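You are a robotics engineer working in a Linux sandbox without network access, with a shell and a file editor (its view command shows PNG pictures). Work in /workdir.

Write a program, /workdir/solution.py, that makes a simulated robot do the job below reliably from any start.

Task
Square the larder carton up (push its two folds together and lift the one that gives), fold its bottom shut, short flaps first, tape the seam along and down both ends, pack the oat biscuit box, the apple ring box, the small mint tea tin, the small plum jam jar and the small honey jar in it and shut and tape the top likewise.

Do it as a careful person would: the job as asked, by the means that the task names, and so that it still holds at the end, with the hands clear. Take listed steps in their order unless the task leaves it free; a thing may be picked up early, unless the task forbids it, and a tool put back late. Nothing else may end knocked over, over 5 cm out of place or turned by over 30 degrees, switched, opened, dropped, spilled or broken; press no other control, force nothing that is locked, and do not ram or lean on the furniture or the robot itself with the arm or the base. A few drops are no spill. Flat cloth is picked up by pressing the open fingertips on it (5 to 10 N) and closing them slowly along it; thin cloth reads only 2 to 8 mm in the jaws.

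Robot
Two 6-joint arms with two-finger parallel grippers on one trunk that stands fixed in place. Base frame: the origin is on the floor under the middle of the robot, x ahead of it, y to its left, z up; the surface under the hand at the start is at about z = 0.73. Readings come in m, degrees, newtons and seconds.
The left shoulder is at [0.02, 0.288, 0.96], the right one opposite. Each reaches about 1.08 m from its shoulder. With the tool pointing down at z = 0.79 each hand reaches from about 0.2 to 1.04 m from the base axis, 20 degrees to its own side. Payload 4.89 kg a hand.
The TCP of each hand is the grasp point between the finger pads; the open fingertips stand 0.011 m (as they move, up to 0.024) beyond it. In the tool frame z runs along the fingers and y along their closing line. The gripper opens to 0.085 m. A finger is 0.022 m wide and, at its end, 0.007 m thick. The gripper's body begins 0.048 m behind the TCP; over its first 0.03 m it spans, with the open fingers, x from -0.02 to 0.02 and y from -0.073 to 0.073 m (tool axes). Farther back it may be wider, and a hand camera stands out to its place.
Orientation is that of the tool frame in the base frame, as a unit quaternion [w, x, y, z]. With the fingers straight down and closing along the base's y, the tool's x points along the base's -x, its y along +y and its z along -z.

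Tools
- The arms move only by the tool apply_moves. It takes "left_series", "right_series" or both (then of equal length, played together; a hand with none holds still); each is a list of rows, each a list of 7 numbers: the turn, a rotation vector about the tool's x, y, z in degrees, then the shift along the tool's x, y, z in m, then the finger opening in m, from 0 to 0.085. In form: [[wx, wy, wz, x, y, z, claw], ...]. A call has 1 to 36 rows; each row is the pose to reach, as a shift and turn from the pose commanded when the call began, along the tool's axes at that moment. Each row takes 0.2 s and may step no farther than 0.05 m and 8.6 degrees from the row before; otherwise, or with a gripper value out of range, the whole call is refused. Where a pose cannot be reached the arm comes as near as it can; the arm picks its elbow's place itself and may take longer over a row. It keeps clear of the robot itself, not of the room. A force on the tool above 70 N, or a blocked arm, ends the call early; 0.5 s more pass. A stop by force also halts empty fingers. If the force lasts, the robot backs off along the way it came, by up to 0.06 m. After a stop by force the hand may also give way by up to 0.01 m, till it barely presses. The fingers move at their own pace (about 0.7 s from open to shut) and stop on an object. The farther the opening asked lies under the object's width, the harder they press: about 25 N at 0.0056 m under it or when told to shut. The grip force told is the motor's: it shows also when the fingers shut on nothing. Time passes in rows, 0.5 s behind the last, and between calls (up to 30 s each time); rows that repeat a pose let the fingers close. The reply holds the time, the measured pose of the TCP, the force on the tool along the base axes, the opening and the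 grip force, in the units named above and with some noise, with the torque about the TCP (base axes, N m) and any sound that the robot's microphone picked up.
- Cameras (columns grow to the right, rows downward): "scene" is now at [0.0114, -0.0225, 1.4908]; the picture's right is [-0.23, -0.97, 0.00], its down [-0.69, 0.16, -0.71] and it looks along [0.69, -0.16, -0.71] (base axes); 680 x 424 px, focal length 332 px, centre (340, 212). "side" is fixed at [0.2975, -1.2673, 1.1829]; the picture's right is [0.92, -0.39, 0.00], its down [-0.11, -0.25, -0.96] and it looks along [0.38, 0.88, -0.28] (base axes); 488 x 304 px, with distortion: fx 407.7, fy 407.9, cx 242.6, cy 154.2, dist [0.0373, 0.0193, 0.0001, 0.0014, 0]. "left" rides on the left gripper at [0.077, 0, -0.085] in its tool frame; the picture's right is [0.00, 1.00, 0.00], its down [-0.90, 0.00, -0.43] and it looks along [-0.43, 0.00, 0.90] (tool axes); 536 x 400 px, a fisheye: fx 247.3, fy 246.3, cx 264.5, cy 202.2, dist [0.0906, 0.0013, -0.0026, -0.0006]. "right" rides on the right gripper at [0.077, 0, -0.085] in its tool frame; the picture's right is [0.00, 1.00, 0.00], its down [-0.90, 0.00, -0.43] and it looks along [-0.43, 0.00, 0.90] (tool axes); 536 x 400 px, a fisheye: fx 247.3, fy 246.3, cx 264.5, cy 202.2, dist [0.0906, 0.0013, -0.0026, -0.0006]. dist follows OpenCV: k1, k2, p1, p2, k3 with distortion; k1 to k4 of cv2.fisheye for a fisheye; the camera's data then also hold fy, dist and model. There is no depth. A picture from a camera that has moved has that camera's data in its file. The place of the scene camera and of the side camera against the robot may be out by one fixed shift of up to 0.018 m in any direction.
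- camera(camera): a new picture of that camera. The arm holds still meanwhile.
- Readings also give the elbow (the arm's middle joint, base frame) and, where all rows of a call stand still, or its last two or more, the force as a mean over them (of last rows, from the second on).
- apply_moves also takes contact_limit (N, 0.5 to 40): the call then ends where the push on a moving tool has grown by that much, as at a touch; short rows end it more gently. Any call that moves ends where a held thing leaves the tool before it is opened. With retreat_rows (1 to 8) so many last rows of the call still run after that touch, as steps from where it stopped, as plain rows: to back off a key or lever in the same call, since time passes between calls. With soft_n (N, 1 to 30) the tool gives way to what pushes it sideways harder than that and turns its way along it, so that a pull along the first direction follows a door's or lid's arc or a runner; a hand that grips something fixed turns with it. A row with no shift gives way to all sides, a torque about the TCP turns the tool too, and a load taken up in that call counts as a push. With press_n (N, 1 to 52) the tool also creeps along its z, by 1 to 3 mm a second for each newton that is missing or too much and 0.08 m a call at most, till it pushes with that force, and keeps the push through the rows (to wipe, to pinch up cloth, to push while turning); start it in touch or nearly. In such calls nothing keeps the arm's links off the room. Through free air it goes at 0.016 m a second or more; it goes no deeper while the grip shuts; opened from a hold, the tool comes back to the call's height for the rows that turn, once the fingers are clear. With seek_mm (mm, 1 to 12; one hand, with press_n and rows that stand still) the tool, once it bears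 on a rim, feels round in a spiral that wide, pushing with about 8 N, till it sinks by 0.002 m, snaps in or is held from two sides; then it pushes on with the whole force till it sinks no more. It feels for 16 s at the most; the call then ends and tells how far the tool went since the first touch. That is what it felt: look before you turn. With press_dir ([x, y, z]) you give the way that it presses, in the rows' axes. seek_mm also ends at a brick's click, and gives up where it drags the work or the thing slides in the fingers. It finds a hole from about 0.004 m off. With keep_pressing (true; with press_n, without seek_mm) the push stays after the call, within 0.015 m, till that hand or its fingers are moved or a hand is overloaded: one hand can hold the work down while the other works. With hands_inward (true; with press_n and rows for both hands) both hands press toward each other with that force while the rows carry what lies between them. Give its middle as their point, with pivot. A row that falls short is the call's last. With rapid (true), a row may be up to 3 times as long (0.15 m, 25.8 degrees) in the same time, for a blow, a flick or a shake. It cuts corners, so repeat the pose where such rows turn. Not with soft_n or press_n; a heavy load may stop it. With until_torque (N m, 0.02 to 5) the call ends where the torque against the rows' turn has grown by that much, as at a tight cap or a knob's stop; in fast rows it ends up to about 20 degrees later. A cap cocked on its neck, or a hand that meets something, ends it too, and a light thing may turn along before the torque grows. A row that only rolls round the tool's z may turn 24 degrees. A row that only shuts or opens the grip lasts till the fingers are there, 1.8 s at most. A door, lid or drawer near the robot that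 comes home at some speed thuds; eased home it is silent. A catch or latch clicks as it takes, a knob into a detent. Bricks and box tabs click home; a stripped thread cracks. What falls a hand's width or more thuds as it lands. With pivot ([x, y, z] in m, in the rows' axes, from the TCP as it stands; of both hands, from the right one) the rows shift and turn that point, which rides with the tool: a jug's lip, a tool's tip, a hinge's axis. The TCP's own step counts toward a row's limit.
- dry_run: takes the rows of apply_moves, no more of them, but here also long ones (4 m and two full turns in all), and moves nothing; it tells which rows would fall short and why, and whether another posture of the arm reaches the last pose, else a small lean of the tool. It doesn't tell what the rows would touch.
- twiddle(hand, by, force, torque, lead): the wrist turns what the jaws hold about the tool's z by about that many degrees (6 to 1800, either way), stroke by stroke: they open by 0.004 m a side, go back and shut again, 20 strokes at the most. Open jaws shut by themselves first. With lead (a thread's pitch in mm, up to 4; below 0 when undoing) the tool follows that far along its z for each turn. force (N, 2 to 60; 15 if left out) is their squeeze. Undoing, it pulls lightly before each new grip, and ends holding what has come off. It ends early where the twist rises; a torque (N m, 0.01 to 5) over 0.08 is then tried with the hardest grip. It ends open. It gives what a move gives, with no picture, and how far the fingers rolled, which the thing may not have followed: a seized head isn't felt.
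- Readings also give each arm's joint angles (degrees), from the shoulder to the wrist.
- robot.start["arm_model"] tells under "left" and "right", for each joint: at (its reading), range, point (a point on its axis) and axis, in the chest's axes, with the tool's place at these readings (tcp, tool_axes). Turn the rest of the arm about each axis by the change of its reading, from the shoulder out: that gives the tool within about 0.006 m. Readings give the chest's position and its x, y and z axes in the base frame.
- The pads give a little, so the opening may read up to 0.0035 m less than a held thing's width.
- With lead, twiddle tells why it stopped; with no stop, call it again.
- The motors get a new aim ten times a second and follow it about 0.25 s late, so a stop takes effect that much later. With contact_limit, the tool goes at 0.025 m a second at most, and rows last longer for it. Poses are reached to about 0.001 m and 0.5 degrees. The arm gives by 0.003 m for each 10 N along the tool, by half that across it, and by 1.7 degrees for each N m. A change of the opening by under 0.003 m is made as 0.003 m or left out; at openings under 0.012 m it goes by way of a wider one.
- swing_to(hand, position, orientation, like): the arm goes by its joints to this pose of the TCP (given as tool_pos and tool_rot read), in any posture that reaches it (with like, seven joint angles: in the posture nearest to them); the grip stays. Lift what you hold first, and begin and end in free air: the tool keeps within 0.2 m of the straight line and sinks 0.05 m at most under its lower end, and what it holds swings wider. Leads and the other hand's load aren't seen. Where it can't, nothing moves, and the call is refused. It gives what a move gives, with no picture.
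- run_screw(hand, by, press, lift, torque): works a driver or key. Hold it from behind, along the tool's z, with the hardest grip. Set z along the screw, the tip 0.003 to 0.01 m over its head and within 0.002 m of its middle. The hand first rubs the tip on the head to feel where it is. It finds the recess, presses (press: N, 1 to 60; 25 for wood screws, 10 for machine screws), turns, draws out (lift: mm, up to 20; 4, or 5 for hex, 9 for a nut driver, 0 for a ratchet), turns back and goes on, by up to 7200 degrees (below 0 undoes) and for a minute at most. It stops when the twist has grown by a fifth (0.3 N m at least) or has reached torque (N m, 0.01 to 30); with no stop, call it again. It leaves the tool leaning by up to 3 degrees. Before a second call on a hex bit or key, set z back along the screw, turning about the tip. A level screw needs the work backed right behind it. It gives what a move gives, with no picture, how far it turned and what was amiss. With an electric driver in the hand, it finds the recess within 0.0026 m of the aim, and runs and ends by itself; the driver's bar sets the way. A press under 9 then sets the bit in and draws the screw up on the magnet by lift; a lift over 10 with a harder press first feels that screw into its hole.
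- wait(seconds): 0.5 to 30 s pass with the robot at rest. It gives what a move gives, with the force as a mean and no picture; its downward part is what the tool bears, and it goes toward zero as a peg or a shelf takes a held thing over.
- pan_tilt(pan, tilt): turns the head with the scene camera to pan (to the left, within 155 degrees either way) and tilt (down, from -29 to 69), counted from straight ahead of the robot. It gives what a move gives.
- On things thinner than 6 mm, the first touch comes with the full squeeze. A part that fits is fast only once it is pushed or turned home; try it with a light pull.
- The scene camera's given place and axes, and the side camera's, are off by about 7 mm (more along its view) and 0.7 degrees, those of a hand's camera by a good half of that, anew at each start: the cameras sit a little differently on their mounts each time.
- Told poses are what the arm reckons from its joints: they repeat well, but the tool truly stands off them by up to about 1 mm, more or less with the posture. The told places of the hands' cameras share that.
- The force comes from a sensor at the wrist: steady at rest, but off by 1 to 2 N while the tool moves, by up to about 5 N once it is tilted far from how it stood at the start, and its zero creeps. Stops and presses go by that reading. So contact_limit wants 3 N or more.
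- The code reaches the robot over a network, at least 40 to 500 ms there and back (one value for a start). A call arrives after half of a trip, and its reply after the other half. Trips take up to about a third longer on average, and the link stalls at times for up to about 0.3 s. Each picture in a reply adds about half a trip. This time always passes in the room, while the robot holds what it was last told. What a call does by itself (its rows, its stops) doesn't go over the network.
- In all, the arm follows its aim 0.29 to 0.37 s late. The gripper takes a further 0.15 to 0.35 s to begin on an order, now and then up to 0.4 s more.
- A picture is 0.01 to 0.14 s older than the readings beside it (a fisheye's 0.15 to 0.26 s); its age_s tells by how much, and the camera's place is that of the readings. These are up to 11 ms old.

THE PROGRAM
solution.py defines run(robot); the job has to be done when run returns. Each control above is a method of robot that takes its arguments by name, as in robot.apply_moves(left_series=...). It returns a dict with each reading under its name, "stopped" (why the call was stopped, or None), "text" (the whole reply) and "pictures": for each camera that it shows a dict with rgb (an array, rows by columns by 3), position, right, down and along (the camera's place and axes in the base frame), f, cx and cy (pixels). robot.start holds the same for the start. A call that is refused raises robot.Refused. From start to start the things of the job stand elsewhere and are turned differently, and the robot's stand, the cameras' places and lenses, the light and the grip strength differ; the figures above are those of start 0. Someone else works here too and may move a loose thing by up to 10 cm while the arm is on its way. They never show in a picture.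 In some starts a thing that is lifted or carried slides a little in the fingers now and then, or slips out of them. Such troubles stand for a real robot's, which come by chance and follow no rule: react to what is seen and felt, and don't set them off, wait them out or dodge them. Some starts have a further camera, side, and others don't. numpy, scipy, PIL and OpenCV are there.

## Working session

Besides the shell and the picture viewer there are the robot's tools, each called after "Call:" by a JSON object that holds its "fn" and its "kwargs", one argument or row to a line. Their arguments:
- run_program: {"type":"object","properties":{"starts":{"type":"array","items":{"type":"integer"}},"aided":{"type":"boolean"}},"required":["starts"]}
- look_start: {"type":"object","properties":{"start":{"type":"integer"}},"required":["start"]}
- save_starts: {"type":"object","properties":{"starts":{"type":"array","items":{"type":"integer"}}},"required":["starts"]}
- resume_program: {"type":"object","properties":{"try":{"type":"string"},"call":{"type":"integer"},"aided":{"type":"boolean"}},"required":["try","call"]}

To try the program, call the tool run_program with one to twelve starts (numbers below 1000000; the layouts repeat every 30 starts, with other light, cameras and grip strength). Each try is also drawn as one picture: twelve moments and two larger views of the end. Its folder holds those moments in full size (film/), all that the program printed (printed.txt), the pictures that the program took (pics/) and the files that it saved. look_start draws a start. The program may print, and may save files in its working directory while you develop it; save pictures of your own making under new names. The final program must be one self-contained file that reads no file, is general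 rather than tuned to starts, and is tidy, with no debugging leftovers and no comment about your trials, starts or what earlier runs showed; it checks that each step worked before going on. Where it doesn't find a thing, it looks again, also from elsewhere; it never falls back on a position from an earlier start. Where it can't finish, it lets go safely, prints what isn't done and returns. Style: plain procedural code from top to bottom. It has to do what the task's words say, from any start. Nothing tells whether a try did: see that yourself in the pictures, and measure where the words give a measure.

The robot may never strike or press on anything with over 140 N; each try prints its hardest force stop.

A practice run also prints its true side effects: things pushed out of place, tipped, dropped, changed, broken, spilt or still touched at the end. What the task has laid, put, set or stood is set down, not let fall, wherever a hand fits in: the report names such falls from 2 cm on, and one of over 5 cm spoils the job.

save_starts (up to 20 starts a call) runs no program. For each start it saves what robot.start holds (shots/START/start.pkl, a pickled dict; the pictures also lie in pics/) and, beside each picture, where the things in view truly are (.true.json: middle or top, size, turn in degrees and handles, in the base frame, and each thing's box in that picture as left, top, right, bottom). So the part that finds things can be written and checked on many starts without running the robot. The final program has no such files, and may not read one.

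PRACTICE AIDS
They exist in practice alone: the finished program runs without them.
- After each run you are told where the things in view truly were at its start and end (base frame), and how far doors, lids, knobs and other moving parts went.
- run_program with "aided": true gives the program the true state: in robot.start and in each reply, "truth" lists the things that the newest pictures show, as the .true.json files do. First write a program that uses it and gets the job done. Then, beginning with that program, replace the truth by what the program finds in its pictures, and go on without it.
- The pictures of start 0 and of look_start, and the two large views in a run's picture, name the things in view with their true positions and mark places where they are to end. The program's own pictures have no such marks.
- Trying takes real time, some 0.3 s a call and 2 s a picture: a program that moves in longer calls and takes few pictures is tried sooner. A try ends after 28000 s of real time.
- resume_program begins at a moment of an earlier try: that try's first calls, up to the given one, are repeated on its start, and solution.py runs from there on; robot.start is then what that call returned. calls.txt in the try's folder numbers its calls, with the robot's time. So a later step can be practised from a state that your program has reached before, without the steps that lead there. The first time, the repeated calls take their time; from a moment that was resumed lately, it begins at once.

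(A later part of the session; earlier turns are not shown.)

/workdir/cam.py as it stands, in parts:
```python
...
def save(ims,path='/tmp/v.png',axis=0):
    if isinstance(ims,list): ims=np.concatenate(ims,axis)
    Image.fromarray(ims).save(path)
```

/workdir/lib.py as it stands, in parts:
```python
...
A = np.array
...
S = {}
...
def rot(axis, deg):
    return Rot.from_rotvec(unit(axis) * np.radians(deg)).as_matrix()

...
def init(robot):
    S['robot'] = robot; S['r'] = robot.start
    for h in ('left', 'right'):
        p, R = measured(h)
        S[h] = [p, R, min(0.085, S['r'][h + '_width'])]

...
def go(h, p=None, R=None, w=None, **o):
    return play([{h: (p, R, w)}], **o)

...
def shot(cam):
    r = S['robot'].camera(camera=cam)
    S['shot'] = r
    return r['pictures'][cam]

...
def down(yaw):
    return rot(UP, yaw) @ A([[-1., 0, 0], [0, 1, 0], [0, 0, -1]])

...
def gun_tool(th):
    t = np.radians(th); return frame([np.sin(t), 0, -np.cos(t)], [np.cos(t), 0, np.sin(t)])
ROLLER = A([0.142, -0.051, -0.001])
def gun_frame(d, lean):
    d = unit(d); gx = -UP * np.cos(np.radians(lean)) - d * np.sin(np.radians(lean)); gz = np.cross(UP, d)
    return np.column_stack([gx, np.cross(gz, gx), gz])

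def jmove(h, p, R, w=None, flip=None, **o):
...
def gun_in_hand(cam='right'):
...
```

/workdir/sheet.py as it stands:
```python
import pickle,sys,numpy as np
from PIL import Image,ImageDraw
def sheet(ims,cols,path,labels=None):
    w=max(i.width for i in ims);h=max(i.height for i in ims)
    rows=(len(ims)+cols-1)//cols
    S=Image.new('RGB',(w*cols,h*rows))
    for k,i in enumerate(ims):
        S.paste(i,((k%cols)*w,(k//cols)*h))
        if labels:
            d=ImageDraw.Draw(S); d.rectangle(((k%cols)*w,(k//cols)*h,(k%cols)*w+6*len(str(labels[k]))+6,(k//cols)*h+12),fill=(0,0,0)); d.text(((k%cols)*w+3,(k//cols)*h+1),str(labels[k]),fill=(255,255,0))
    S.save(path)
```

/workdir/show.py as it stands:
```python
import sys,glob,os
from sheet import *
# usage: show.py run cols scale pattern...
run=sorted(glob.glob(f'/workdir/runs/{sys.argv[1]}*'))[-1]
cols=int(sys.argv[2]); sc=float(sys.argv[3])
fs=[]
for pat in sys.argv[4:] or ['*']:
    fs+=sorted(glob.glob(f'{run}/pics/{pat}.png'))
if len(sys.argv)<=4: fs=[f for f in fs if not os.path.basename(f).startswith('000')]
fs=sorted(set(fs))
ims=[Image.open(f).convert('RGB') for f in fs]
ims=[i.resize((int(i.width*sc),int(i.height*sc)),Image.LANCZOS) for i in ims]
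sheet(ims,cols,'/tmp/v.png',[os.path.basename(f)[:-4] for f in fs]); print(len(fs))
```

Call:
{"fn": "resume_program", "kwargs": {
  "try": "012_start41",
  "call": 18,
  "aided": true
}}

```text
start 41: the program ran to its end; ended at 86 s after 34 calls; force stops 0; side effects: lp carton left is still touched; lp gun is still touched; picture: runs/013_start41/film.png
truly, at the start (base frame, m): oat biscuit box middle [0.791, -0.007, 0.761], turned -116.0 degrees; larder carton inside top [0.742, -0.254, 0.808], turned -96.0 degrees; apple ring box middle [0.882, -0.027, 0.765], turned -116.0 degrees; small mint tea tin middle [0.837, 0.086, 0.774], turned -116.0 degrees; small plum jam jar middle [0.751, 0.114, 0.771], turned -116.0 degrees; small honey jar middle [0.708, 0.028, 0.771], turned -116.0 degrees; larder carton back bottom flap middle [0.682, -0.398, 0.741], turned to 0.0 degrees (shut 90.0, open 0.0); larder carton front bottom flap middle [0.698, -0.249, 0.732], turned to 0.0 degrees (shut 90.0, open 0.0); larder carton left bottom flap middle [0.706, -0.215, 0.738], turned to 0.0 degrees (shut 90.0, open 0.0); larder carton right bottom flap middle [0.682, -0.434, 0.734], turned to -0.0 degrees (shut 90.0, open 0.0); larder carton back wall middle [0.77, -0.408, 0.741], turned to 178.0 degrees (shut 90.0, open 0.0); larder carton left wall middle [0.791, -0.224, 0.738], turned to 2.0 degrees (shut 90.0, open 0.0); larder carton right wall middle [0.766, -0.443, 0.734], turned to 2.0 degrees (shut 90.0, open 0.0); larder goods board middle [0.81, 0.031, 0.735], turned -116.0 degrees; larder carton back top flap middle [0.859, -0.418, 0.741], turned to 0.0 degrees (shut 90.0, open 0.0); larder carton front top flap middle [0.875, -0.269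, 0.732], turned to 0.0 degrees (shut 90.0, open 0.0)
truly, at the end (base frame, m): larder carton middle [0.787, -0.259, 0.732], turned -96.0 degrees; oat biscuit box middle [0.791, -0.007, 0.761], turned -116.0 degrees; larder carton inside top [0.742, -0.254, 0.808], turned -96.0 degrees; apple ring box middle [0.882, -0.027, 0.765], turned -116.0 degrees; small mint tea tin middle [0.837, 0.086, 0.774], turned -116.0 degrees; small plum jam jar middle [0.751, 0.114, 0.771], turned -116.0 degrees; small honey jar middle [0.708, 0.028, 0.771], turned -116.0 degrees; larder carton left wall middle [0.791, -0.224, 0.738], turned to 2.0 degrees (shut 90.0, open 0.0); blue tape gun middle [0.738, -0.45, 0.867], turned 91.0 degrees; larder carton left bottom flap middle [0.706, -0.215, 0.738], turned to 0.0 degrees (shut 90.0, open 0.0); larder carton left top flap middle [0.875, -0.234, 0.738], turned to 0.0 degrees (shut 90.0, open 0.0); larder carton front bottom flap middle [0.699, -0.249, 0.732], turned to 0.0 degrees (shut 90.0, open 0.0); larder carton front top flap middle [0.875, -0.269, 0.732], turned to 0.0 degrees (shut 90.0, open 0.0); larder carton back wall middle [0.77, -0.408, 0.741], turned to 178.0 degrees (shut 90.0, open 0.0); larder goods board middle [0.81, 0.031, 0.735], turned -116.0 degrees; larder carton right bottom flap middle [0.682, -0.434, 0.734], turned to -0.0 degrees (shut 90.0, open 0.0)
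truly, parts that move: larder carton back bottom flap turns from 90 (shut) to 0 (open) degrees: 0 at the start, 0 to 0 on the way, 0 at the end; larder carton front bottom flap turns from 90 (shut) to 0 (open) degrees: 0 at the start, 0 to 0 on the way, 0 at the end; larder carton left bottom flap turns from 90 (shut) to 0 (open) degrees: 0 at the start, 0 to 0 on the way, 0 at the end; larder carton right bottom flap turns from 90 (shut) to 0 (open) degrees: -0 at the start, -0 to -0 on the way, -0 at the end; larder carton back wall turns from 90 (shut) to 0 (open) degrees: 178 at the start, 178 to 178 on the way, 178 at the end; larder carton left wall turns from 90 (shut) to 0 (open) degrees: 2 at the start, 2 to 2 on the way, 2 at the end; larder carton right wall turns from 90 (shut) to 0 (open) degrees: 2 at the start, 2 to 2 on the way, 2 at the end; larder carton back top flap turns from 90 (shut) to 0 (open) degrees: 0 at the start, 0 to 0 on the way, 0 at the end
n front bottom flap', 'larder carton front top flap', 'larder carton inside', 'larder carton left bottom flap', 'larder carton left top flap', 'larder carton left wall', 'larder goods board', 'oat biscuit box', 'small honey jar', 'small mint tea tin', 'small plum jam jar']
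[lean10] t=66.8 r p=[0.7403, -0.3584, 0.9523] err=[-0.3, 1.3, 2.5] F=[1.8, -0.9, 3.9] T=[0.11, -0.12, 0.09] w=0.022 g=22.8 q=[-5, 26, 116, 191, 93, -11]
[lean0] t=68.6 r p=[0.7401, -0.3927, 0.9491] err=[-0.5, 1.3, 2.3] F=[1.6, -0.8, 3.2] T=[0.44, -0.07, 0.14] w=0.022 g=22.5 q=[-12, 24, 118, 190, 80, -8]
[lean-10] t=70.4 r p=[0.7397, -0.4261, 0.9395] err=[-0.9, 1.3, 1.5] F=[1.5, -0.4, 3.1] T=[0.71, 0.09, 0.18] w=0.022 g=22.4 q=[-20, 25, 119, 189, 68, -6]
[lean-20] t=72.2 r p=[0.7404, -0.4579, 0.9251] err=[-0.2, 0.8, 1.7] F=[1.5, -0.6, 1.2] T=[0.6, 0.17, 0.2] w=0.022 g=22.3 q=[-26, 28, 118, 189, 58, -4]
[lean-30] t=74.4 r p=[0.7397, -0.4867, 0.9053] err=[-0.9, 0.3, 1.6] F=[1.9, -1.5, 1.8] T=[0.65, 0.23, 0.34] w=0.022 g=22.5 q=[-32, 32, 117, 189, 47, -2]
[lean-35] t=75.8 r p=[0.7399, -0.4988, 0.8934] err=[-0.7, 0.9, 1.3] F=[1.4, -1.3, 1.7] T=[0.63, 0.21, 0.34] w=0.022 g=22.6 q=[-34, 35, 116, 188, 42, -1]
[lean-40] t=77.1 r p=[0.74, -0.5105, 0.8811] err=[-0.6, 0.9, 1.7] F=[1.3, -1.7, 3.6] T=[0.46, 0.15, 0.38] w=0.022 g=23.2 q=[-36, 38, 115, 188, 38, 0]
gun in hand: theta 41.1 grip [-52.9 -16.7  -2.4] dy -16.6
[lift0] t=79.5 r p=[0.7408, -0.5013, 0.8895] err=[0.2, 0.1, 0.1] F=[2.0, -2.1, -2.9] T=[-0.07, 0.23, 0.38] w=0.022 g=23.0 q=[-35, 36, 116, 188, 39, 1]
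[lift1] t=81.1 r p=[0.74, -0.4909, 0.8992] err=[-0.6, 0.5, -0.2] F=[2.3, -2.3, -3.4] T=[-0.05, 0.23, 0.42] w=0.022 g=22.6 q=[-34, 35, 116, 188, 40, 2]
[lift2] t=82.7 r p=[0.7406, -0.4809, 0.9092] err=[0.0, 0.5, -0.2] F=[2.1, -2.4, -3.2] T=[-0.04, 0.24, 0.42] w=0.022 g=22.4 q=[-33, 34, 117, 188, 40, 4]
[lift3] t=84.3 r p=[0.7404, -0.4706, 0.9195] err=[-0.2, 0.8, 0.1] F=[1.8, -2.5, -3.1] T=[-0.05, 0.23, 0.43] w=0.022 g=22.6 q=[-32, 32, 117, 188, 41, 5]
<> bw=178.0 fbf=0.0 ftf=0.0 lbf=0.0 ltf=0.0 lw=2.0 rbf=-0.0 ([0.787, -0.259, 0.732], -96.0, 0)
['apple ring box', 'blue tape gun', 'larder carton', 'larder carton back wall', 'larder carton front bottom flap', 'larder carton front top flap', 'larder carton inside', 'larder carton left bottom flap', 'larder carton left top flap', 'larder carton left wall', 'larder carton right bottom flap', 'larder goods board', 'oat biscuit box', 'small honey jar', 'small mint tea tin', 'small plum jam jar']
```

```bash
cd /workdir && head -c 5000 runs/013_start41/printed.txt; python show.py 013 3 1.3 '*side'
```

```text
stopped: stopped in row 1 (left hand): the force on the tool changed by as much as was asked; the commanded pose now lies on the row's line, as far along as the tool got
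[hold] t=46.6 l p=[0.7904, -0.1597, 0.7619] err=[0.0, 0.0, 0.0] F=[-0.9, -0.7, 2.8] T=[0.18, 0.05, -0.05] w=0.0 g=18.4 q=[24, 70, 41, 122, 67, 26]
[near] t=48.3 r p=[0.7402, -0.4453, 0.9651] err=[-0.8, -0.0, 0.2] F=[1.7, -0.6, -4.8] T=[0.19, 0.03, 0.06] w=0.022 g=22.6 q=[-12, 24, 117, 192, 94, -23]
stopped: stopped in row 8 (right hand): the force on the tool changed by as much as was asked; the commanded pose now lies on the row's line, as far along as the tool got
[touch] t=50.7 r p=[0.7406, -0.4453, 0.9487] err=[0.0, 0.0, 0.0] F=[1.1, -0.6, -3.2] T=[0.1, -0.07, 0.09] w=0.022 g=22.8 q=[-12, 26, 118, 195, 94, -23]
roller [ 0.7396     -0.48004438  0.75383125]
taken

[press] t=52.7 r p=[0.7405, -0.445, 0.9479] err=[-0.1, 0.3, 1.2] F=[1.1, -0.2, -0.3] T=[0.06, -0.08, 0.08] w=0.022 g=22.7 q=[-12, 27, 118, 195, 94, -23]
[run0] t=54.5 l p=[0.7902, -0.16, 0.7629] err=[-0.2, -0.3, 1.0] F=[0.2, -1.2, 2.6] T=[0.08, 0.05, -0.05] w=0.0 g=18.8 q=[24, 70, 41, 122, 67, 26]
[run0] t=54.5 r p=[0.7407, -0.4252, 0.948] err=[0.1, 0.1, 1.3] F=[0.9, -1.9, 1.5] T=[-0.16, -0.05, 0.14] w=0.022 g=23.0 q=[-10, 27, 117, 195, 96, -22]
[run1] t=56.3 l p=[0.7902, -0.1599, 0.7626] err=[-0.2, -0.2, 0.7] F=[0.3, -1.3, 1.7] T=[0.07, 0.02, -0.03] w=0.0 g=18.8 q=[24, 70, 41, 122, 67, 26]
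[run1] t=56.3 r p=[0.7405, -0.405, 0.9483] err=[-0.1, 0.3, 1.6] F=[1.3, -1.7, 1.0] T=[-0.07, -0.09, 0.12] w=0.022 g=22.3 q=[-7, 27, 117, 195, 98, -20]
[run2] t=58.5 l p=[0.7902, -0.1599, 0.7625] err=[-0.2, -0.2, 0.6] F=[0.2, -0.8, 1.8] T=[0.13, 0.02, -0.03] w=0.0 g=19.1 q=[24, 70, 41, 122, 67, 26]
[run2] t=58.5 r p=[0.7405, -0.3854, 0.948] err=[-0.1, -0.1, 1.3] F=[1.0, -1.7, 2.4] T=[-0.22, -0.05, 0.09] w=0.022 g=22.8 q=[-5, 27, 116, 194, 100, -19]
[run3] t=60.2 l p=[0.7902, -0.1597, 0.7623] err=[-0.2, 0.0, 0.4] F=[0.4, -0.5, 1.4] T=[0.17, 0.06, -0.05] w=0.0 g=18.3 q=[24, 70, 41, 122, 68, 26]
[run3] t=60.2 r p=[0.7407, -0.3658, 0.9484] err=[0.1, -0.5, 1.7] F=[0.7, -1.8, 1.5] T=[-0.21, -0.18, 0.11] w=0.022 g=22.7 q=[-3, 28, 116, 194, 102, -17]
[run4] t=62.1 l p=[0.7902, -0.1597, 0.7622] err=[-0.2, 0.0, 0.3] F=[0.1, -0.6, 0.3] T=[0.12, 0.02, -0.03] w=0.0 g=18.5 q=[24, 70, 41, 122, 68, 26]
[run4] t=62.1 r p=[0.7408, -0.345, 0.9484] err=[0.2, 0.3, 1.7] F=[0.9, -1.9, 2.8] T=[-0.21, -0.05, 0.13] w=0.022 g=22.6 q=[0, 28, 115, 193, 103, -16]
[run5] t=63.9 l p=[0.7902, -0.1598, 0.7622] err=[-0.2, -0.1, 0.3] F=[0.1, -0.6, 0.3] T=[0.1, 0.03, -0.03] w=0.0 g=18.5 q=[24, 70, 41, 122, 68, 26]
[run5] t=63.9 r p=[0.7403, -0.3247, 0.9485] err=[-0.3, 0.6, 1.8] F=[0.8, -1.7, 2.5] T=[-0.25, -0.13, 0.09] w=0.022 g=22.1 q=[2, 28, 114, 192, 105, -14]
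gun in hand: theta 41.9 grip [-52.8 -16.8  -2.3] dy -17.3
<> bbf=0.0 bw=178.0 fbf=0.0 ftf=0.0 lbf=0.0 ltf=0.0 lw=2.0 ([0.787, -0.259, 0.732], -96.0, 0)
['apple ring box', 'blue tape gun', 'larder carton', 'larder carton back bottom flap', 'larder carton back wall', 'larder carton front bottom flap', 'larder carton front top flap', 'larder carton inside', 'larder carton left bottom flap', 'larder carton left top flap', 'larder carton left wall', 'larder goods board', 'oat biscuit box', 'small honey jar', 'small mint tea tin', 'small plum jam jar']
[lean10] t=66.8 r p=[0.7403, -0.3584, 0.9523] err=[-0.3, 1.3, 2.5] F=[1.8, -0.9, 3.9] T=[0.11, -0.12, 0.09] w=0.022 g=22.8 q=[-5, 26, 116, 191, 93, -11]
[lean0] t=68.6 r p=[0.7401, -0.3927, 0.9491] err=[-0.5, 1.3, 2.3] F=[1.6, -0.8, 3.2] T=[0.44, -0.07, 0.14] w=0.022 g=22.5 q=[-12, 24, 118, 190, 80, -8]
[lean-10] t=70.4 r p=[0.7397, -0.4261, 0.9395] err=[-0.9, 1.3, 1.5] F=[1.5, -0.4, 3.1] T=[0.71, 0.09, 0.18] w=0.022 g=22.4 q=[-20, 25, 119, 189, 68, -6]
[lean-20] t=72.2 r p=[0.7404, -0.4579, 0.9251] err=[-0.2, 0.8, 1.7] F=[1.5, -0.6, 1.2] T=[0.6, 0.17, 0.2] w=0.022 g=22.3 q=[-26, 28, 118, 189, 58, -4]
[lean-30] t=74.4 r p=[0.7397, -0.4867, 0.9053] err=[-0.9, 0.3, 1.6] F=[1.9, -1.5, 1.8] T=[0.65, 0.23, 0.34] w=0.022 g=22.5 q=[-32, 32, 117, 189, 47, -2]
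[lean-35] t=75.8 r p=[0.7399, -0.4988, 0.8934] err=[-0.7, 0.9, 1.3] F=[1.4, -1.3, 1.7] T=[0.63, 0.21, 0.34] w=0.022 g=22.6 q=[-34, 35, 116, 188, 42, -1]
[lean-40] t=77.1 r p=[0.74, -0.5105, 0.8811] err=[-0.6, 0.9, 1.7] F=[1.3, -1.7, 3.6] T=[0.46, 0.15, 0.38] w=0.022 g=23.2 q=[-36, 38, 115, 188, 38, 0]
gun in hand: theta 41.1 grip [-52.9 -16.7  -2.4] dy -16.6
[lift0] t=79.5 r p=[0.7408, -0.5013, 0.8895] err=[0.2, 0.1, 0.1] F=[2.0, -2.1, -2.9] T=[-0.07, 0.23, 0.38] w=0.022 g=23.0 q=[-35, 36, 116, 188, 39, 1]
[lift1] t=81.1 r p=[0.74, -0.4909, 0.8992] err=[-0.6, 0.5, -0.2] F=[2.3, -2.3, -3.4] T=[-0.05, 0.23, 0.42] w=0.022 g=22.6 q=[-34, 35, 116, 188, 40, 2]
[lift2] t=82.7 r p=[0.7406, -0.4809, 0.9092] err=[0.0, 0.5, -0.2] F=[2.1, -2.4, -3.2] T=[-0.04, 0.24, 0.42] w=0.022 g=22.4 q=[-33, 34, 117, 188, 40, 4]
[lift3] t=84.3 r p=[0.7404, -0.4706, 0.9195] err=[-0.2, 0.8, 0.1] F=[1.8, -2.5,7
```

View /tmp/v.png

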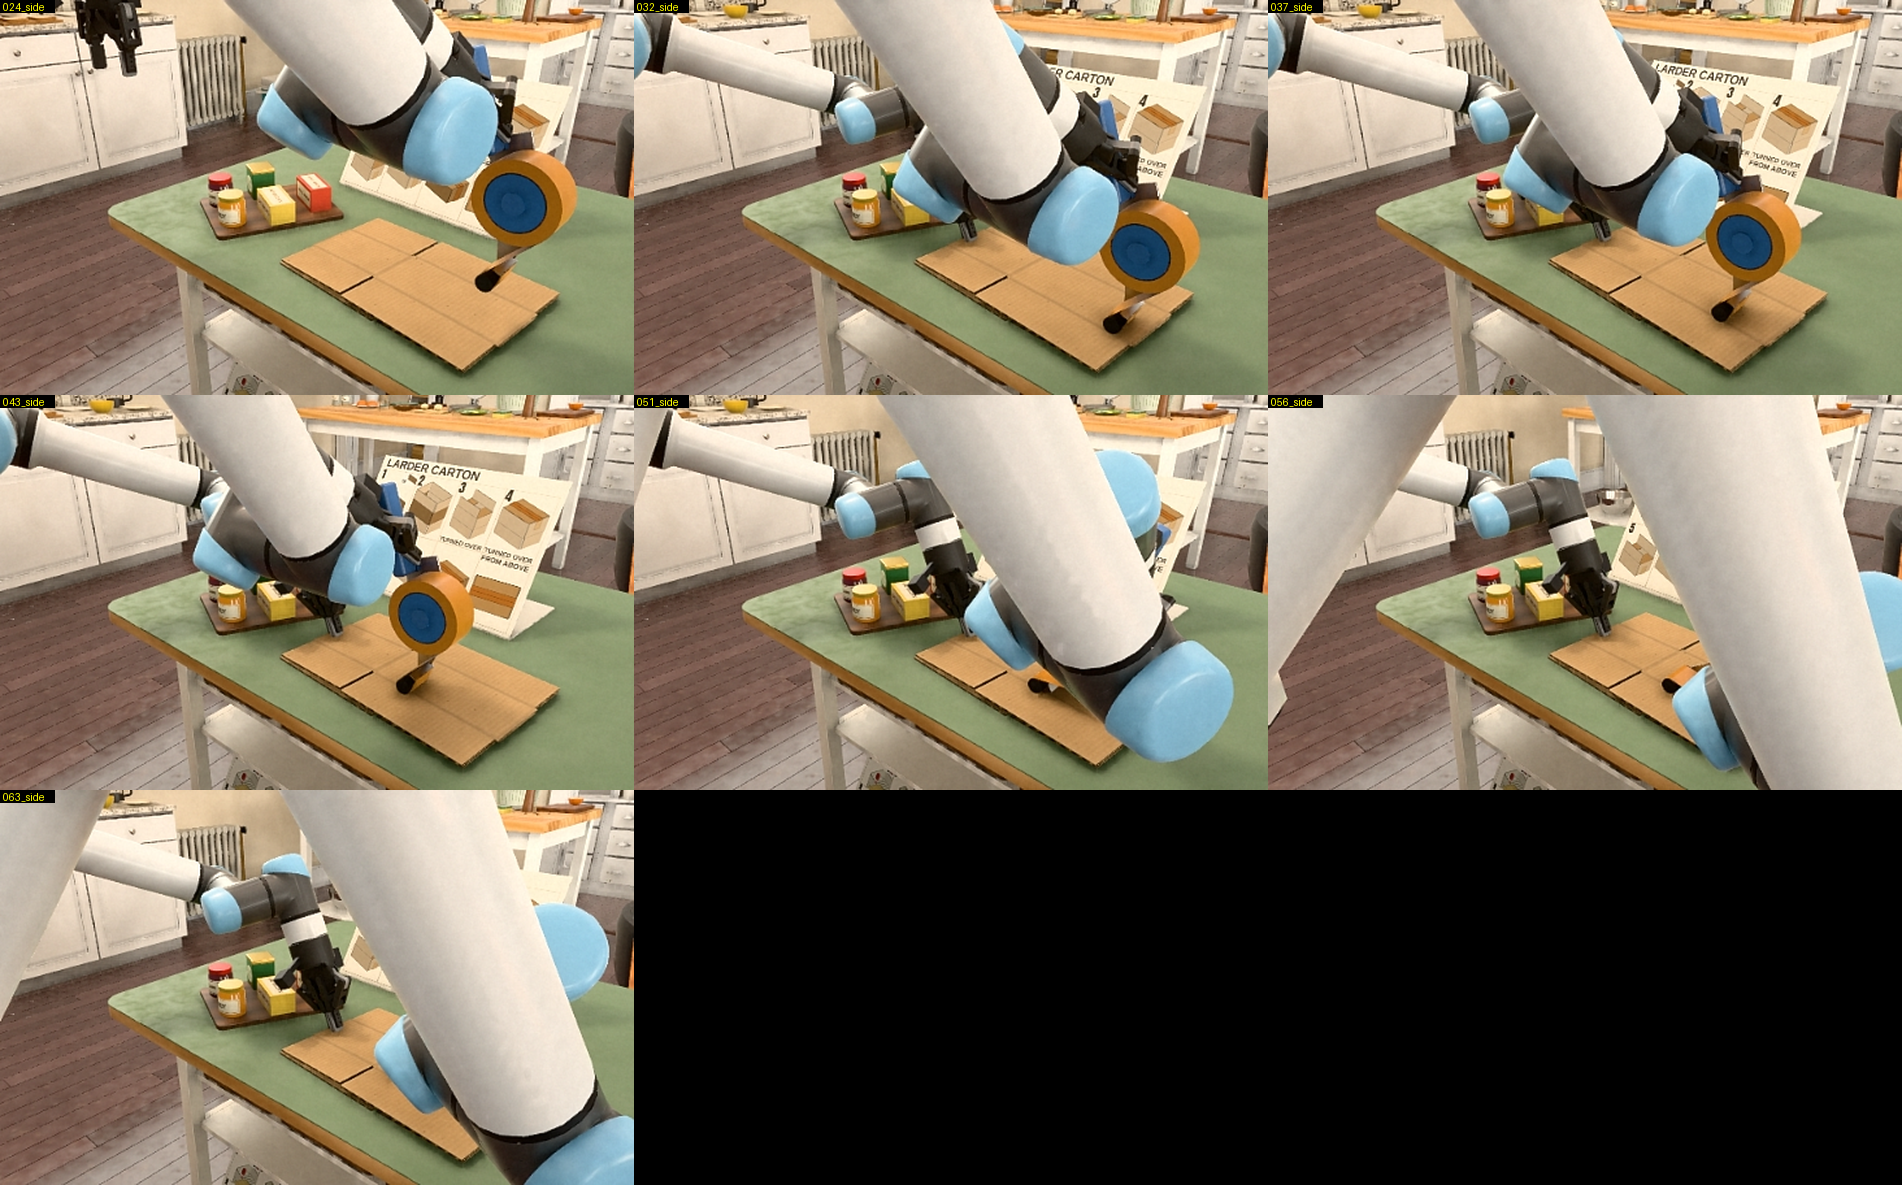

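```bash
cd /workdir && ls runs/003_start11/pics/*.png runs/004_start11/pics/*.png | xargs -n1 basename | tr '\n' ' '; python show.py 003 3 1.0
```

```text
000_left.png 000_right.png 000_scene.png 000_side.png 002_right.png 016_right.png 021_right.png 026_right.png 031_right.png 000_left.png 000_right.png 000_scene.png 000_side.png 005_right.png 007_right.png 010_right.png 015_left.png 020_left.png 025_left.png 026_right.png 027_scene.png 5
```

View /tmp/v.png

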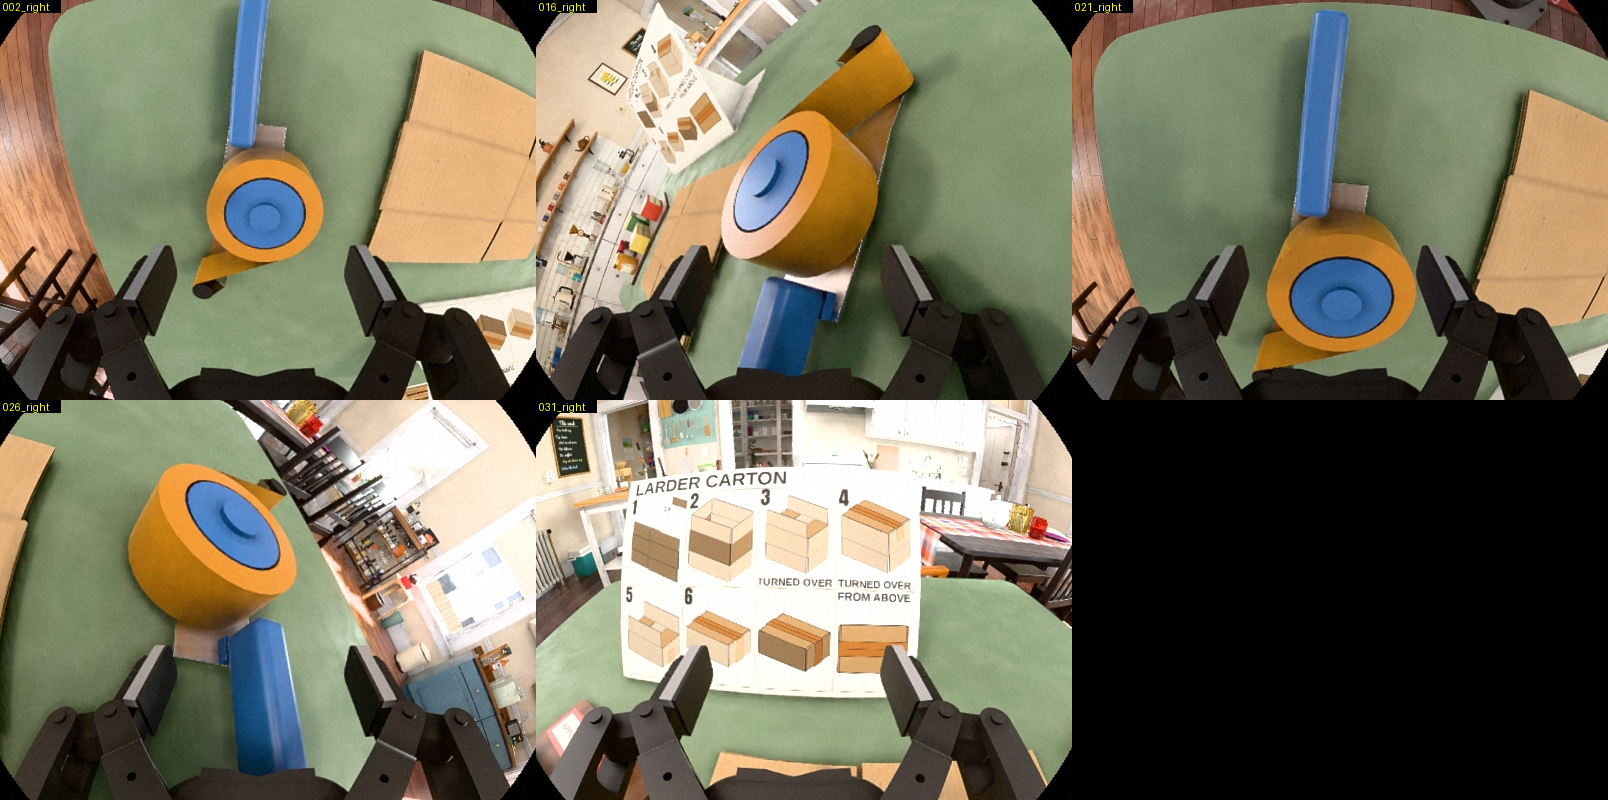

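```bash
cd /workdir && python show.py 004 3 1.15 '015*' '020*' '025*'; python - <<'E'
from PIL import Image
import numpy as np
a=Image.open('/tmp/v.png'); print(a.size)
ims=[Image.open('/workdir/runs/013_start41/pics/%s_side.png'%n).convert('RGB') for n in ('024','032','043')]
boxes=[(350,180,430,240),(350,205,430,265),(290,185,370,245)]
out=Image.new('RGB',(a.width,a.height+460))
out.paste(a,(0,0))
for i,(im,b) in enumerate(zip(ims,boxes)): out.paste(im.crop(b).resize((613,460),Image.LANCZOS),(i*616,a.height))
out.save('/tmp/v.png')
E
```

```text
3
(1848, 459)
```

View /tmp/v.png

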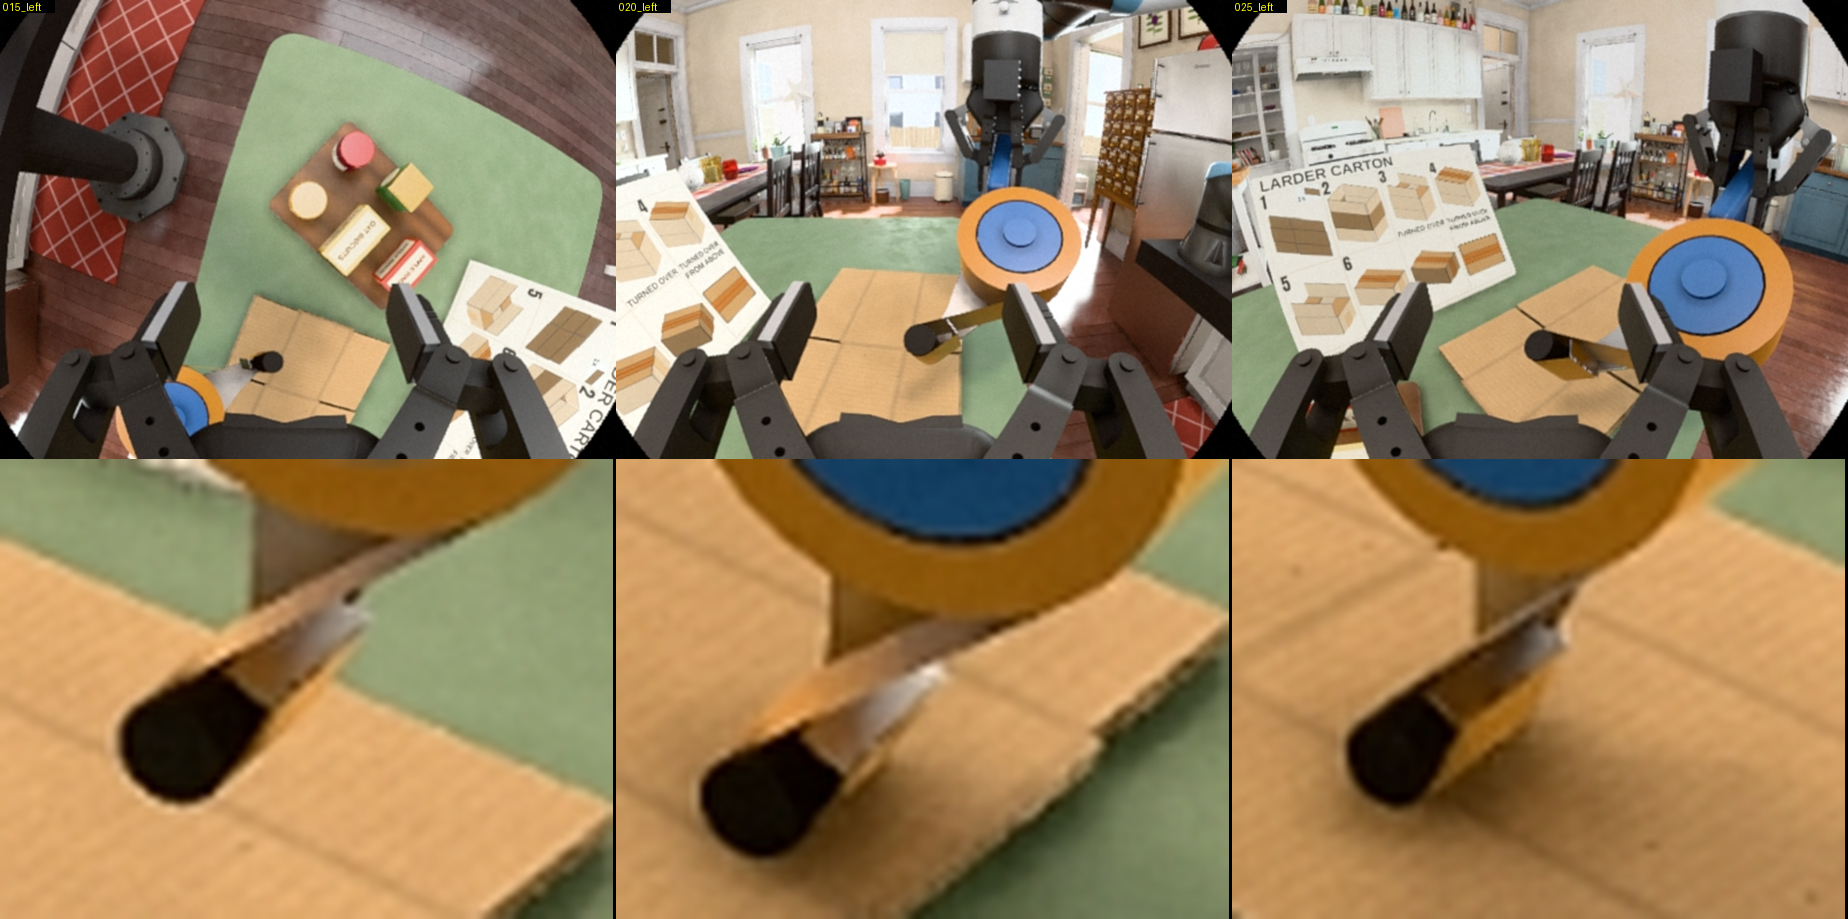

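```bash
cd /workdir && cat > solution.py <<'E'
import sys, os
sys.path.insert(0, '/workdir')
from lib import *

def run(robot):
    init(robot); S['right'][2] = 0.0
    grip = A([-0.053, -0.017, -0.002]); Rg = gun_tool(42)
    def at(P, lean):
        G2 = gun_frame([0, 1, 0], lean)
        return P + G2 @ (grip - ROLLER), G2 @ Rg
    RL = rot([1, 0, 0], -25) @ down(0)
    tip = A([0.79, -0.17, 0.742])
    def rep(t):
        r = S['r']; print(t, r['right_contact_force'], r['right_wrist_torque'], r['right_width'], *[l for l in r['text'].split('\n') if 'sound' in l or 'heard' in l])
    for lean, depth, dy in ((20, 0.008, 0.04), (45, 0.005, 0.04), (60, 0.008, 0.04), (60, 0.016, 0.04), (-30, 0.006, 0.04), (20, 0.005, -0.04)):
        P = A([0.74, -0.48 if dy > 0 else -0.42, 0.775])
        go('right', *at(P, lean), hold=2); rep(f'--- {lean} {depth} {dy}')
        P[2] = 0.7545 - depth
        go('right', *at(P, lean), step=0.003, hold=2); rep('press')
        for i in range(2):
            P = P + [0, dy / 2, 0]
            go('right', *at(P, lean), step=0.005); rep('run')
        P[2] = 0.775
        go('right', *at(P, lean), step=0.005); rep('lift')
        shot('side'); gun_in_hand()
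E
```

```text
(no output)
```

Call:
{"fn": "resume_program", "kwargs": {
  "try": "012_start41",
  "call": 18,
  "aided": true
}}

```text
start 41: the program ran to its end; ended at 114 s after 42 calls; force stops 0; side effects: lp gun is still touched; picture: runs/014_start41/film.png
truly, at the start (base frame, m): oat biscuit box middle [0.791, -0.007, 0.761], turned -116.0 degrees; larder carton inside top [0.742, -0.254, 0.808], turned -96.0 degrees; apple ring box middle [0.882, -0.027, 0.765], turned -116.0 degrees; small mint tea tin middle [0.837, 0.086, 0.774], turned -116.0 degrees; small plum jam jar middle [0.751, 0.114, 0.771], turned -116.0 degrees; small honey jar middle [0.708, 0.028, 0.771], turned -116.0 degrees; larder carton back bottom flap middle [0.682, -0.398, 0.741], turned to 0.0 degrees (shut 90.0, open 0.0); larder carton front bottom flap middle [0.698, -0.249, 0.732], turned to 0.0 degrees (shut 90.0, open 0.0); larder carton left bottom flap middle [0.706, -0.215, 0.738], turned to 0.0 degrees (shut 90.0, open 0.0); larder carton right bottom flap middle [0.682, -0.434, 0.734], turned to -0.0 degrees (shut 90.0, open 0.0); larder carton back wall middle [0.77, -0.408, 0.741], turned to 178.0 degrees (shut 90.0, open 0.0); larder carton left wall middle [0.791, -0.224, 0.738], turned to 2.0 degrees (shut 90.0, open 0.0); larder carton right wall middle [0.766, -0.443, 0.734], turned to 2.0 degrees (shut 90.0, open 0.0); larder goods board middle [0.81, 0.031, 0.735], turned -116.0 degrees; larder carton back top flap middle [0.859, -0.418, 0.741], turned to 0.0 degrees (shut 90.0, open 0.0); larder carton front top flap middle [0.875, -0.269, 0.732], turned to 0.0 degrees (shut 90.0, open 0.0)
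truly, at the end (base frame, m): oat biscuit box middle [0.794, -0.004, 0.761], turned -115.0 degrees; larder carton inside top [0.776, -0.177, 0.808], turned -113.0 degrees; apple ring box middle [0.885, -0.022, 0.765], turned -115.0 degrees; small mint tea tin middle [0.838, 0.091, 0.774], turned -115.0 degrees; small plum jam jar middle [0.75, 0.116, 0.771], turned -115.0 degrees; small honey jar middle [0.71, 0.029, 0.771], turned -115.0 degrees; blue tape gun middle [0.726, -0.461, 0.924], turned -113.0 degrees; larder carton right wall middle [0.745, -0.365, 0.734], turned to 2.0 degrees (shut 90.0, open 0.0); larder carton back wall middle [0.759, -0.333, 0.741], turned to 178.0 degrees (shut 90.0, open 0.0); larder carton right top flap middle [0.824, -0.398, 0.734], turned to 0.0 degrees (shut 90.0, open 0.0); larder carton back top flap middle [0.841, -0.367, 0.741], turned to 0.0 degrees (shut 90.0, open 0.0); larder carton right bottom flap middle [0.667, -0.332, 0.734], turned to 0.0 degrees (shut 90.0, open 0.0); larder carton back bottom flap middle [0.677, -0.298, 0.741], turned to 0.1 degrees (shut 90.0, open 0.0); larder carton front top flap middle [0.899, -0.229, 0.732], turned to 0.1 degrees (shut 90.0, open 0.0); larder carton front bottom flap middle [0.736, -0.16, 0.732], turned to 0.1 degrees (shut 90.0, open 0.0); larder carton left wall middle [0.831, -0.162, 0.738], turned to 2.0 degrees (shut 90.0, open 0.0)
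truly, parts that move: larder carton back bottom flap turns from 90 (shut) to 0 (open) degrees: 0 at the start, 0 to 0.1 on the way, 0.1 at the end; larder carton front bottom flap turns from 90 (shut) to 0 (open) degrees: 0 at the start, 0 to 0.1 on the way, 0.1 at the end; larder carton left bottom flap turns from 90 (shut) to 0 (open) degrees: 0 at the start, 0 to 0.1 on the way, 0.1 at the end; larder carton right bottom flap turns from 90 (shut) to 0 (open) degrees: -0 at the start, -0 to -0 on the way, 0 at the end; larder carton back wall turns from 90 (shut) to 0 (open) degrees: 178 at the start, 178 to 178 on the way, 178 at the end; larder carton left wall turns from 90 (shut) to 0 (open) degrees: 2 at the start, 2 to 2 on the way, 2 at the end; larder carton right wall turns from 90 (shut) to 0 (open) degrees: 2 at the start, 2 to 2 on the way, 2 at the end; larder carton back top flap turns from 90 (shut) to 0 (open) degrees: 0 at the start, 0 to 0 on the way, 0 at the end
--- 20 0.008 0.04 [1.0, -0.6, -4.6] [0.2, 0.02, 0.08] 0.022
press [1.5, 0.0, 2.5] [0.02, -0.13, 0.06] 0.022
run [0.9, -1.8, 2.6] [-0.35, -0.08, 0.08] 0.022
run [0.7, -2.2, 4.1] [-0.4, -0.09, 0.1] 0.022
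lift [0.9, -0.5, -4.8] [0.18, -0.03, 0.07] 0.022
gun in hand: theta 41.5 grip [-53.  -17.8  -2. ] dy -17.9
--- 45 0.005 0.04 [1.0, -0.7, -5.1] [0.23, -0.1, 0.06] 0.022
press [1.3, -0.7, -4.7] [0.16, -0.05, 0.01] 0.022
run [1.1, -1.0, -3.9] [0.08, -0.1, 0.04] 0.022
run [0.9, -0.9, -1.3] [-0.23, -0.08, 0.04] 0.022
lift [0.8, -0.4, -5.3] [0.2, -0.13, 0.02] 0.022
gun in hand: theta 41.3 grip [-52.7 -17.5  -2.5] dy -17.0
--- 60 0.008 0.04 [1.1, -0.7, -5.0] [0.25, -0.1, 0.03] 0.022
press [1.0, -0.3, -2.3] [-0.15, -0.14, 0.06] 0.022
run [0.7, -1.5, -0.5] [-0.64, -0.16, 0.07] 0.022
run [1.1, -1.6, 0.2] [-0.8, -0.16, 0.01] 0.022
lift [1.5, -0.5, -5.2] [0.2, -0.09, 0.0] 0.022
gun in hand: theta 40.9 grip [-53.1 -17.3  -2.5] dy -16.8
--- 60 0.016 0.04 [0.8, -0.1, -5.3] [0.16, -0.14, 0.01] 0.022
press [2.0, 0.1, 3.7] [-1.07, -0.21, 0.09] 0.022
run [1.3, -1.9, 2.4] [-1.15, -0.17, 0.04] 0.0224
run [0.7, -1.6, 2.9] [-1.27, -0.22, 0.08] 0.0224
lift [0.6, -0.6, -5.5] [0.16, -0.19, 0.08] 0.022
gun in hand: theta 40.3 grip [-53.2 -18.1  -2.2] dy -17.7
--- -30 0.006 0.04 [1.9, -1.3, -3.5] [-0.01, 0.15, 0.27] 0.022
press [1.8, -2.4, -2.9] [0.03, 0.2, 0.39] 0.022
run [1.9, -2.1, -3.4] [0.03, 0.14, 0.38] 0.022
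run [0.6, -4.7, -3.5] [-0.35, 0.3, 0.53] 0.022
lift [1.5, -1.6, -3.5] [0.01, 0.12, 0.27] 0.022
gun in hand: theta 33.9 grip [-57.  -18.3  -6.6] dy -18.7
--- 20 0.005 -0.04 [0.7, -0.9, -4.8] [0.21, -0.11, 0.14] 0.022
press [1.4, -0.6, -0.3] [0.1, 0.02, 0.11] 0.022
run [0.8, -0.9, -4.8] [0.12, -0.09, 0.09] 0.022
run [0.8, -0.4, -4.7] [0.18, -0.1, 0.06] 0.022
lift [1.0, -0.6, -4.3] [0.21, -0.03, 0.09] 0.022
gun in hand: theta 33.4 grip [-56.8 -17.6  -6.7] dy -18.2
```

```bash
cd /workdir && python show.py 014 4 0.98 '*side'
```

```text
7
```

View /tmp/v.png

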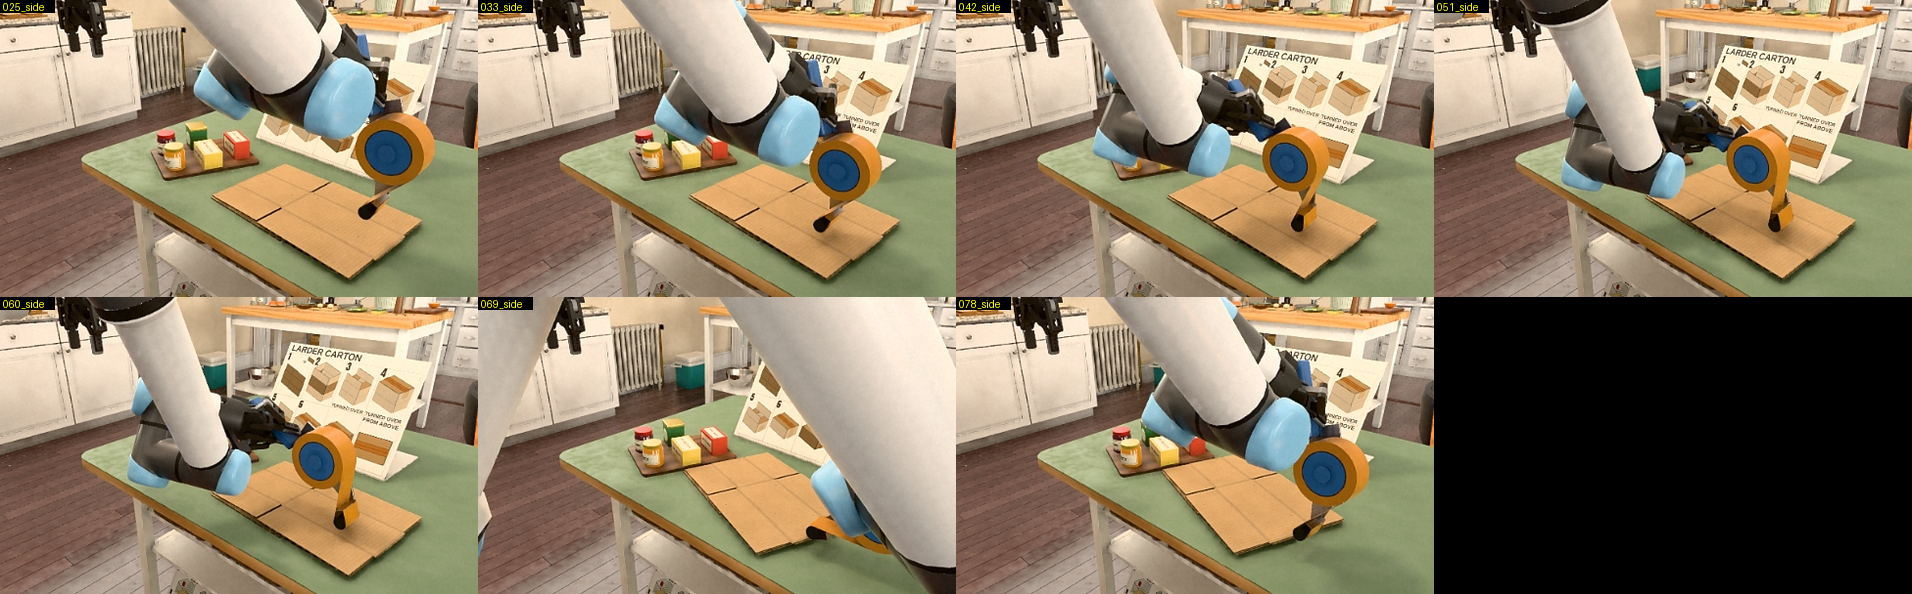

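```bash
cd /workdir && cat > solution.py <<'E'
import sys, os
sys.path.insert(0, '/workdir')
from lib import *

def run(robot):
    init(robot); S['right'][2] = 0.0
    grip = A([-0.053, -0.017, -0.002]); Rg = gun_tool(42)
    def at(P, lean, d):
        G2 = gun_frame(d, lean)
        return P + G2 @ (grip - ROLLER), G2 @ Rg
    def rep(t):
        r = S['r']; print(t, r['right_contact_force'], r['right_wrist_torque'], r['right_width'], *[l for l in r['text'].split('\n') if 'sound' in l or 'heard' in l])
    go('left', A([0.5, 0.4, 1.1]))
    ey = A([0.9945, -0.1045, 0])
    for P, d, lean, depth in (([0.74, -0.48, 0], A([0, 1., 0]), 0, 0.010), ([0.74, -0.48, 0], A([0, 1., 0]), -10, 0.013), (A([0.791, -0.224, 0]) + 0.01 * ey, -ey, 20, 0.010)):
        P = A(P); P[2] = 0.775
        jmove('right', *at(P + [0, 0, 0.03], lean, d))
        go('right', *at(P, lean, d), hold=2); rep(f'--- {lean} {depth} {d}')
        P[2] = 0.7545 - depth
        go('right', *at(P, lean, d), step=0.003, hold=6); rep('press')
        for i in range(3):
            P = P + 0.02 * d
            go('right', *at(P, lean, d), step=0.005); rep('run')
        P[2] = 0.785
        go('right', *at(P, lean, d), step=0.005); rep('lift')
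        shot('side'); gun_in_hand()
    jmove('right', *at(A([0.74, -0.48, 0.9]), 20, A([0, 1., 0]))); rep('away'); shot('scene')
E
```

```text
(no output)
```

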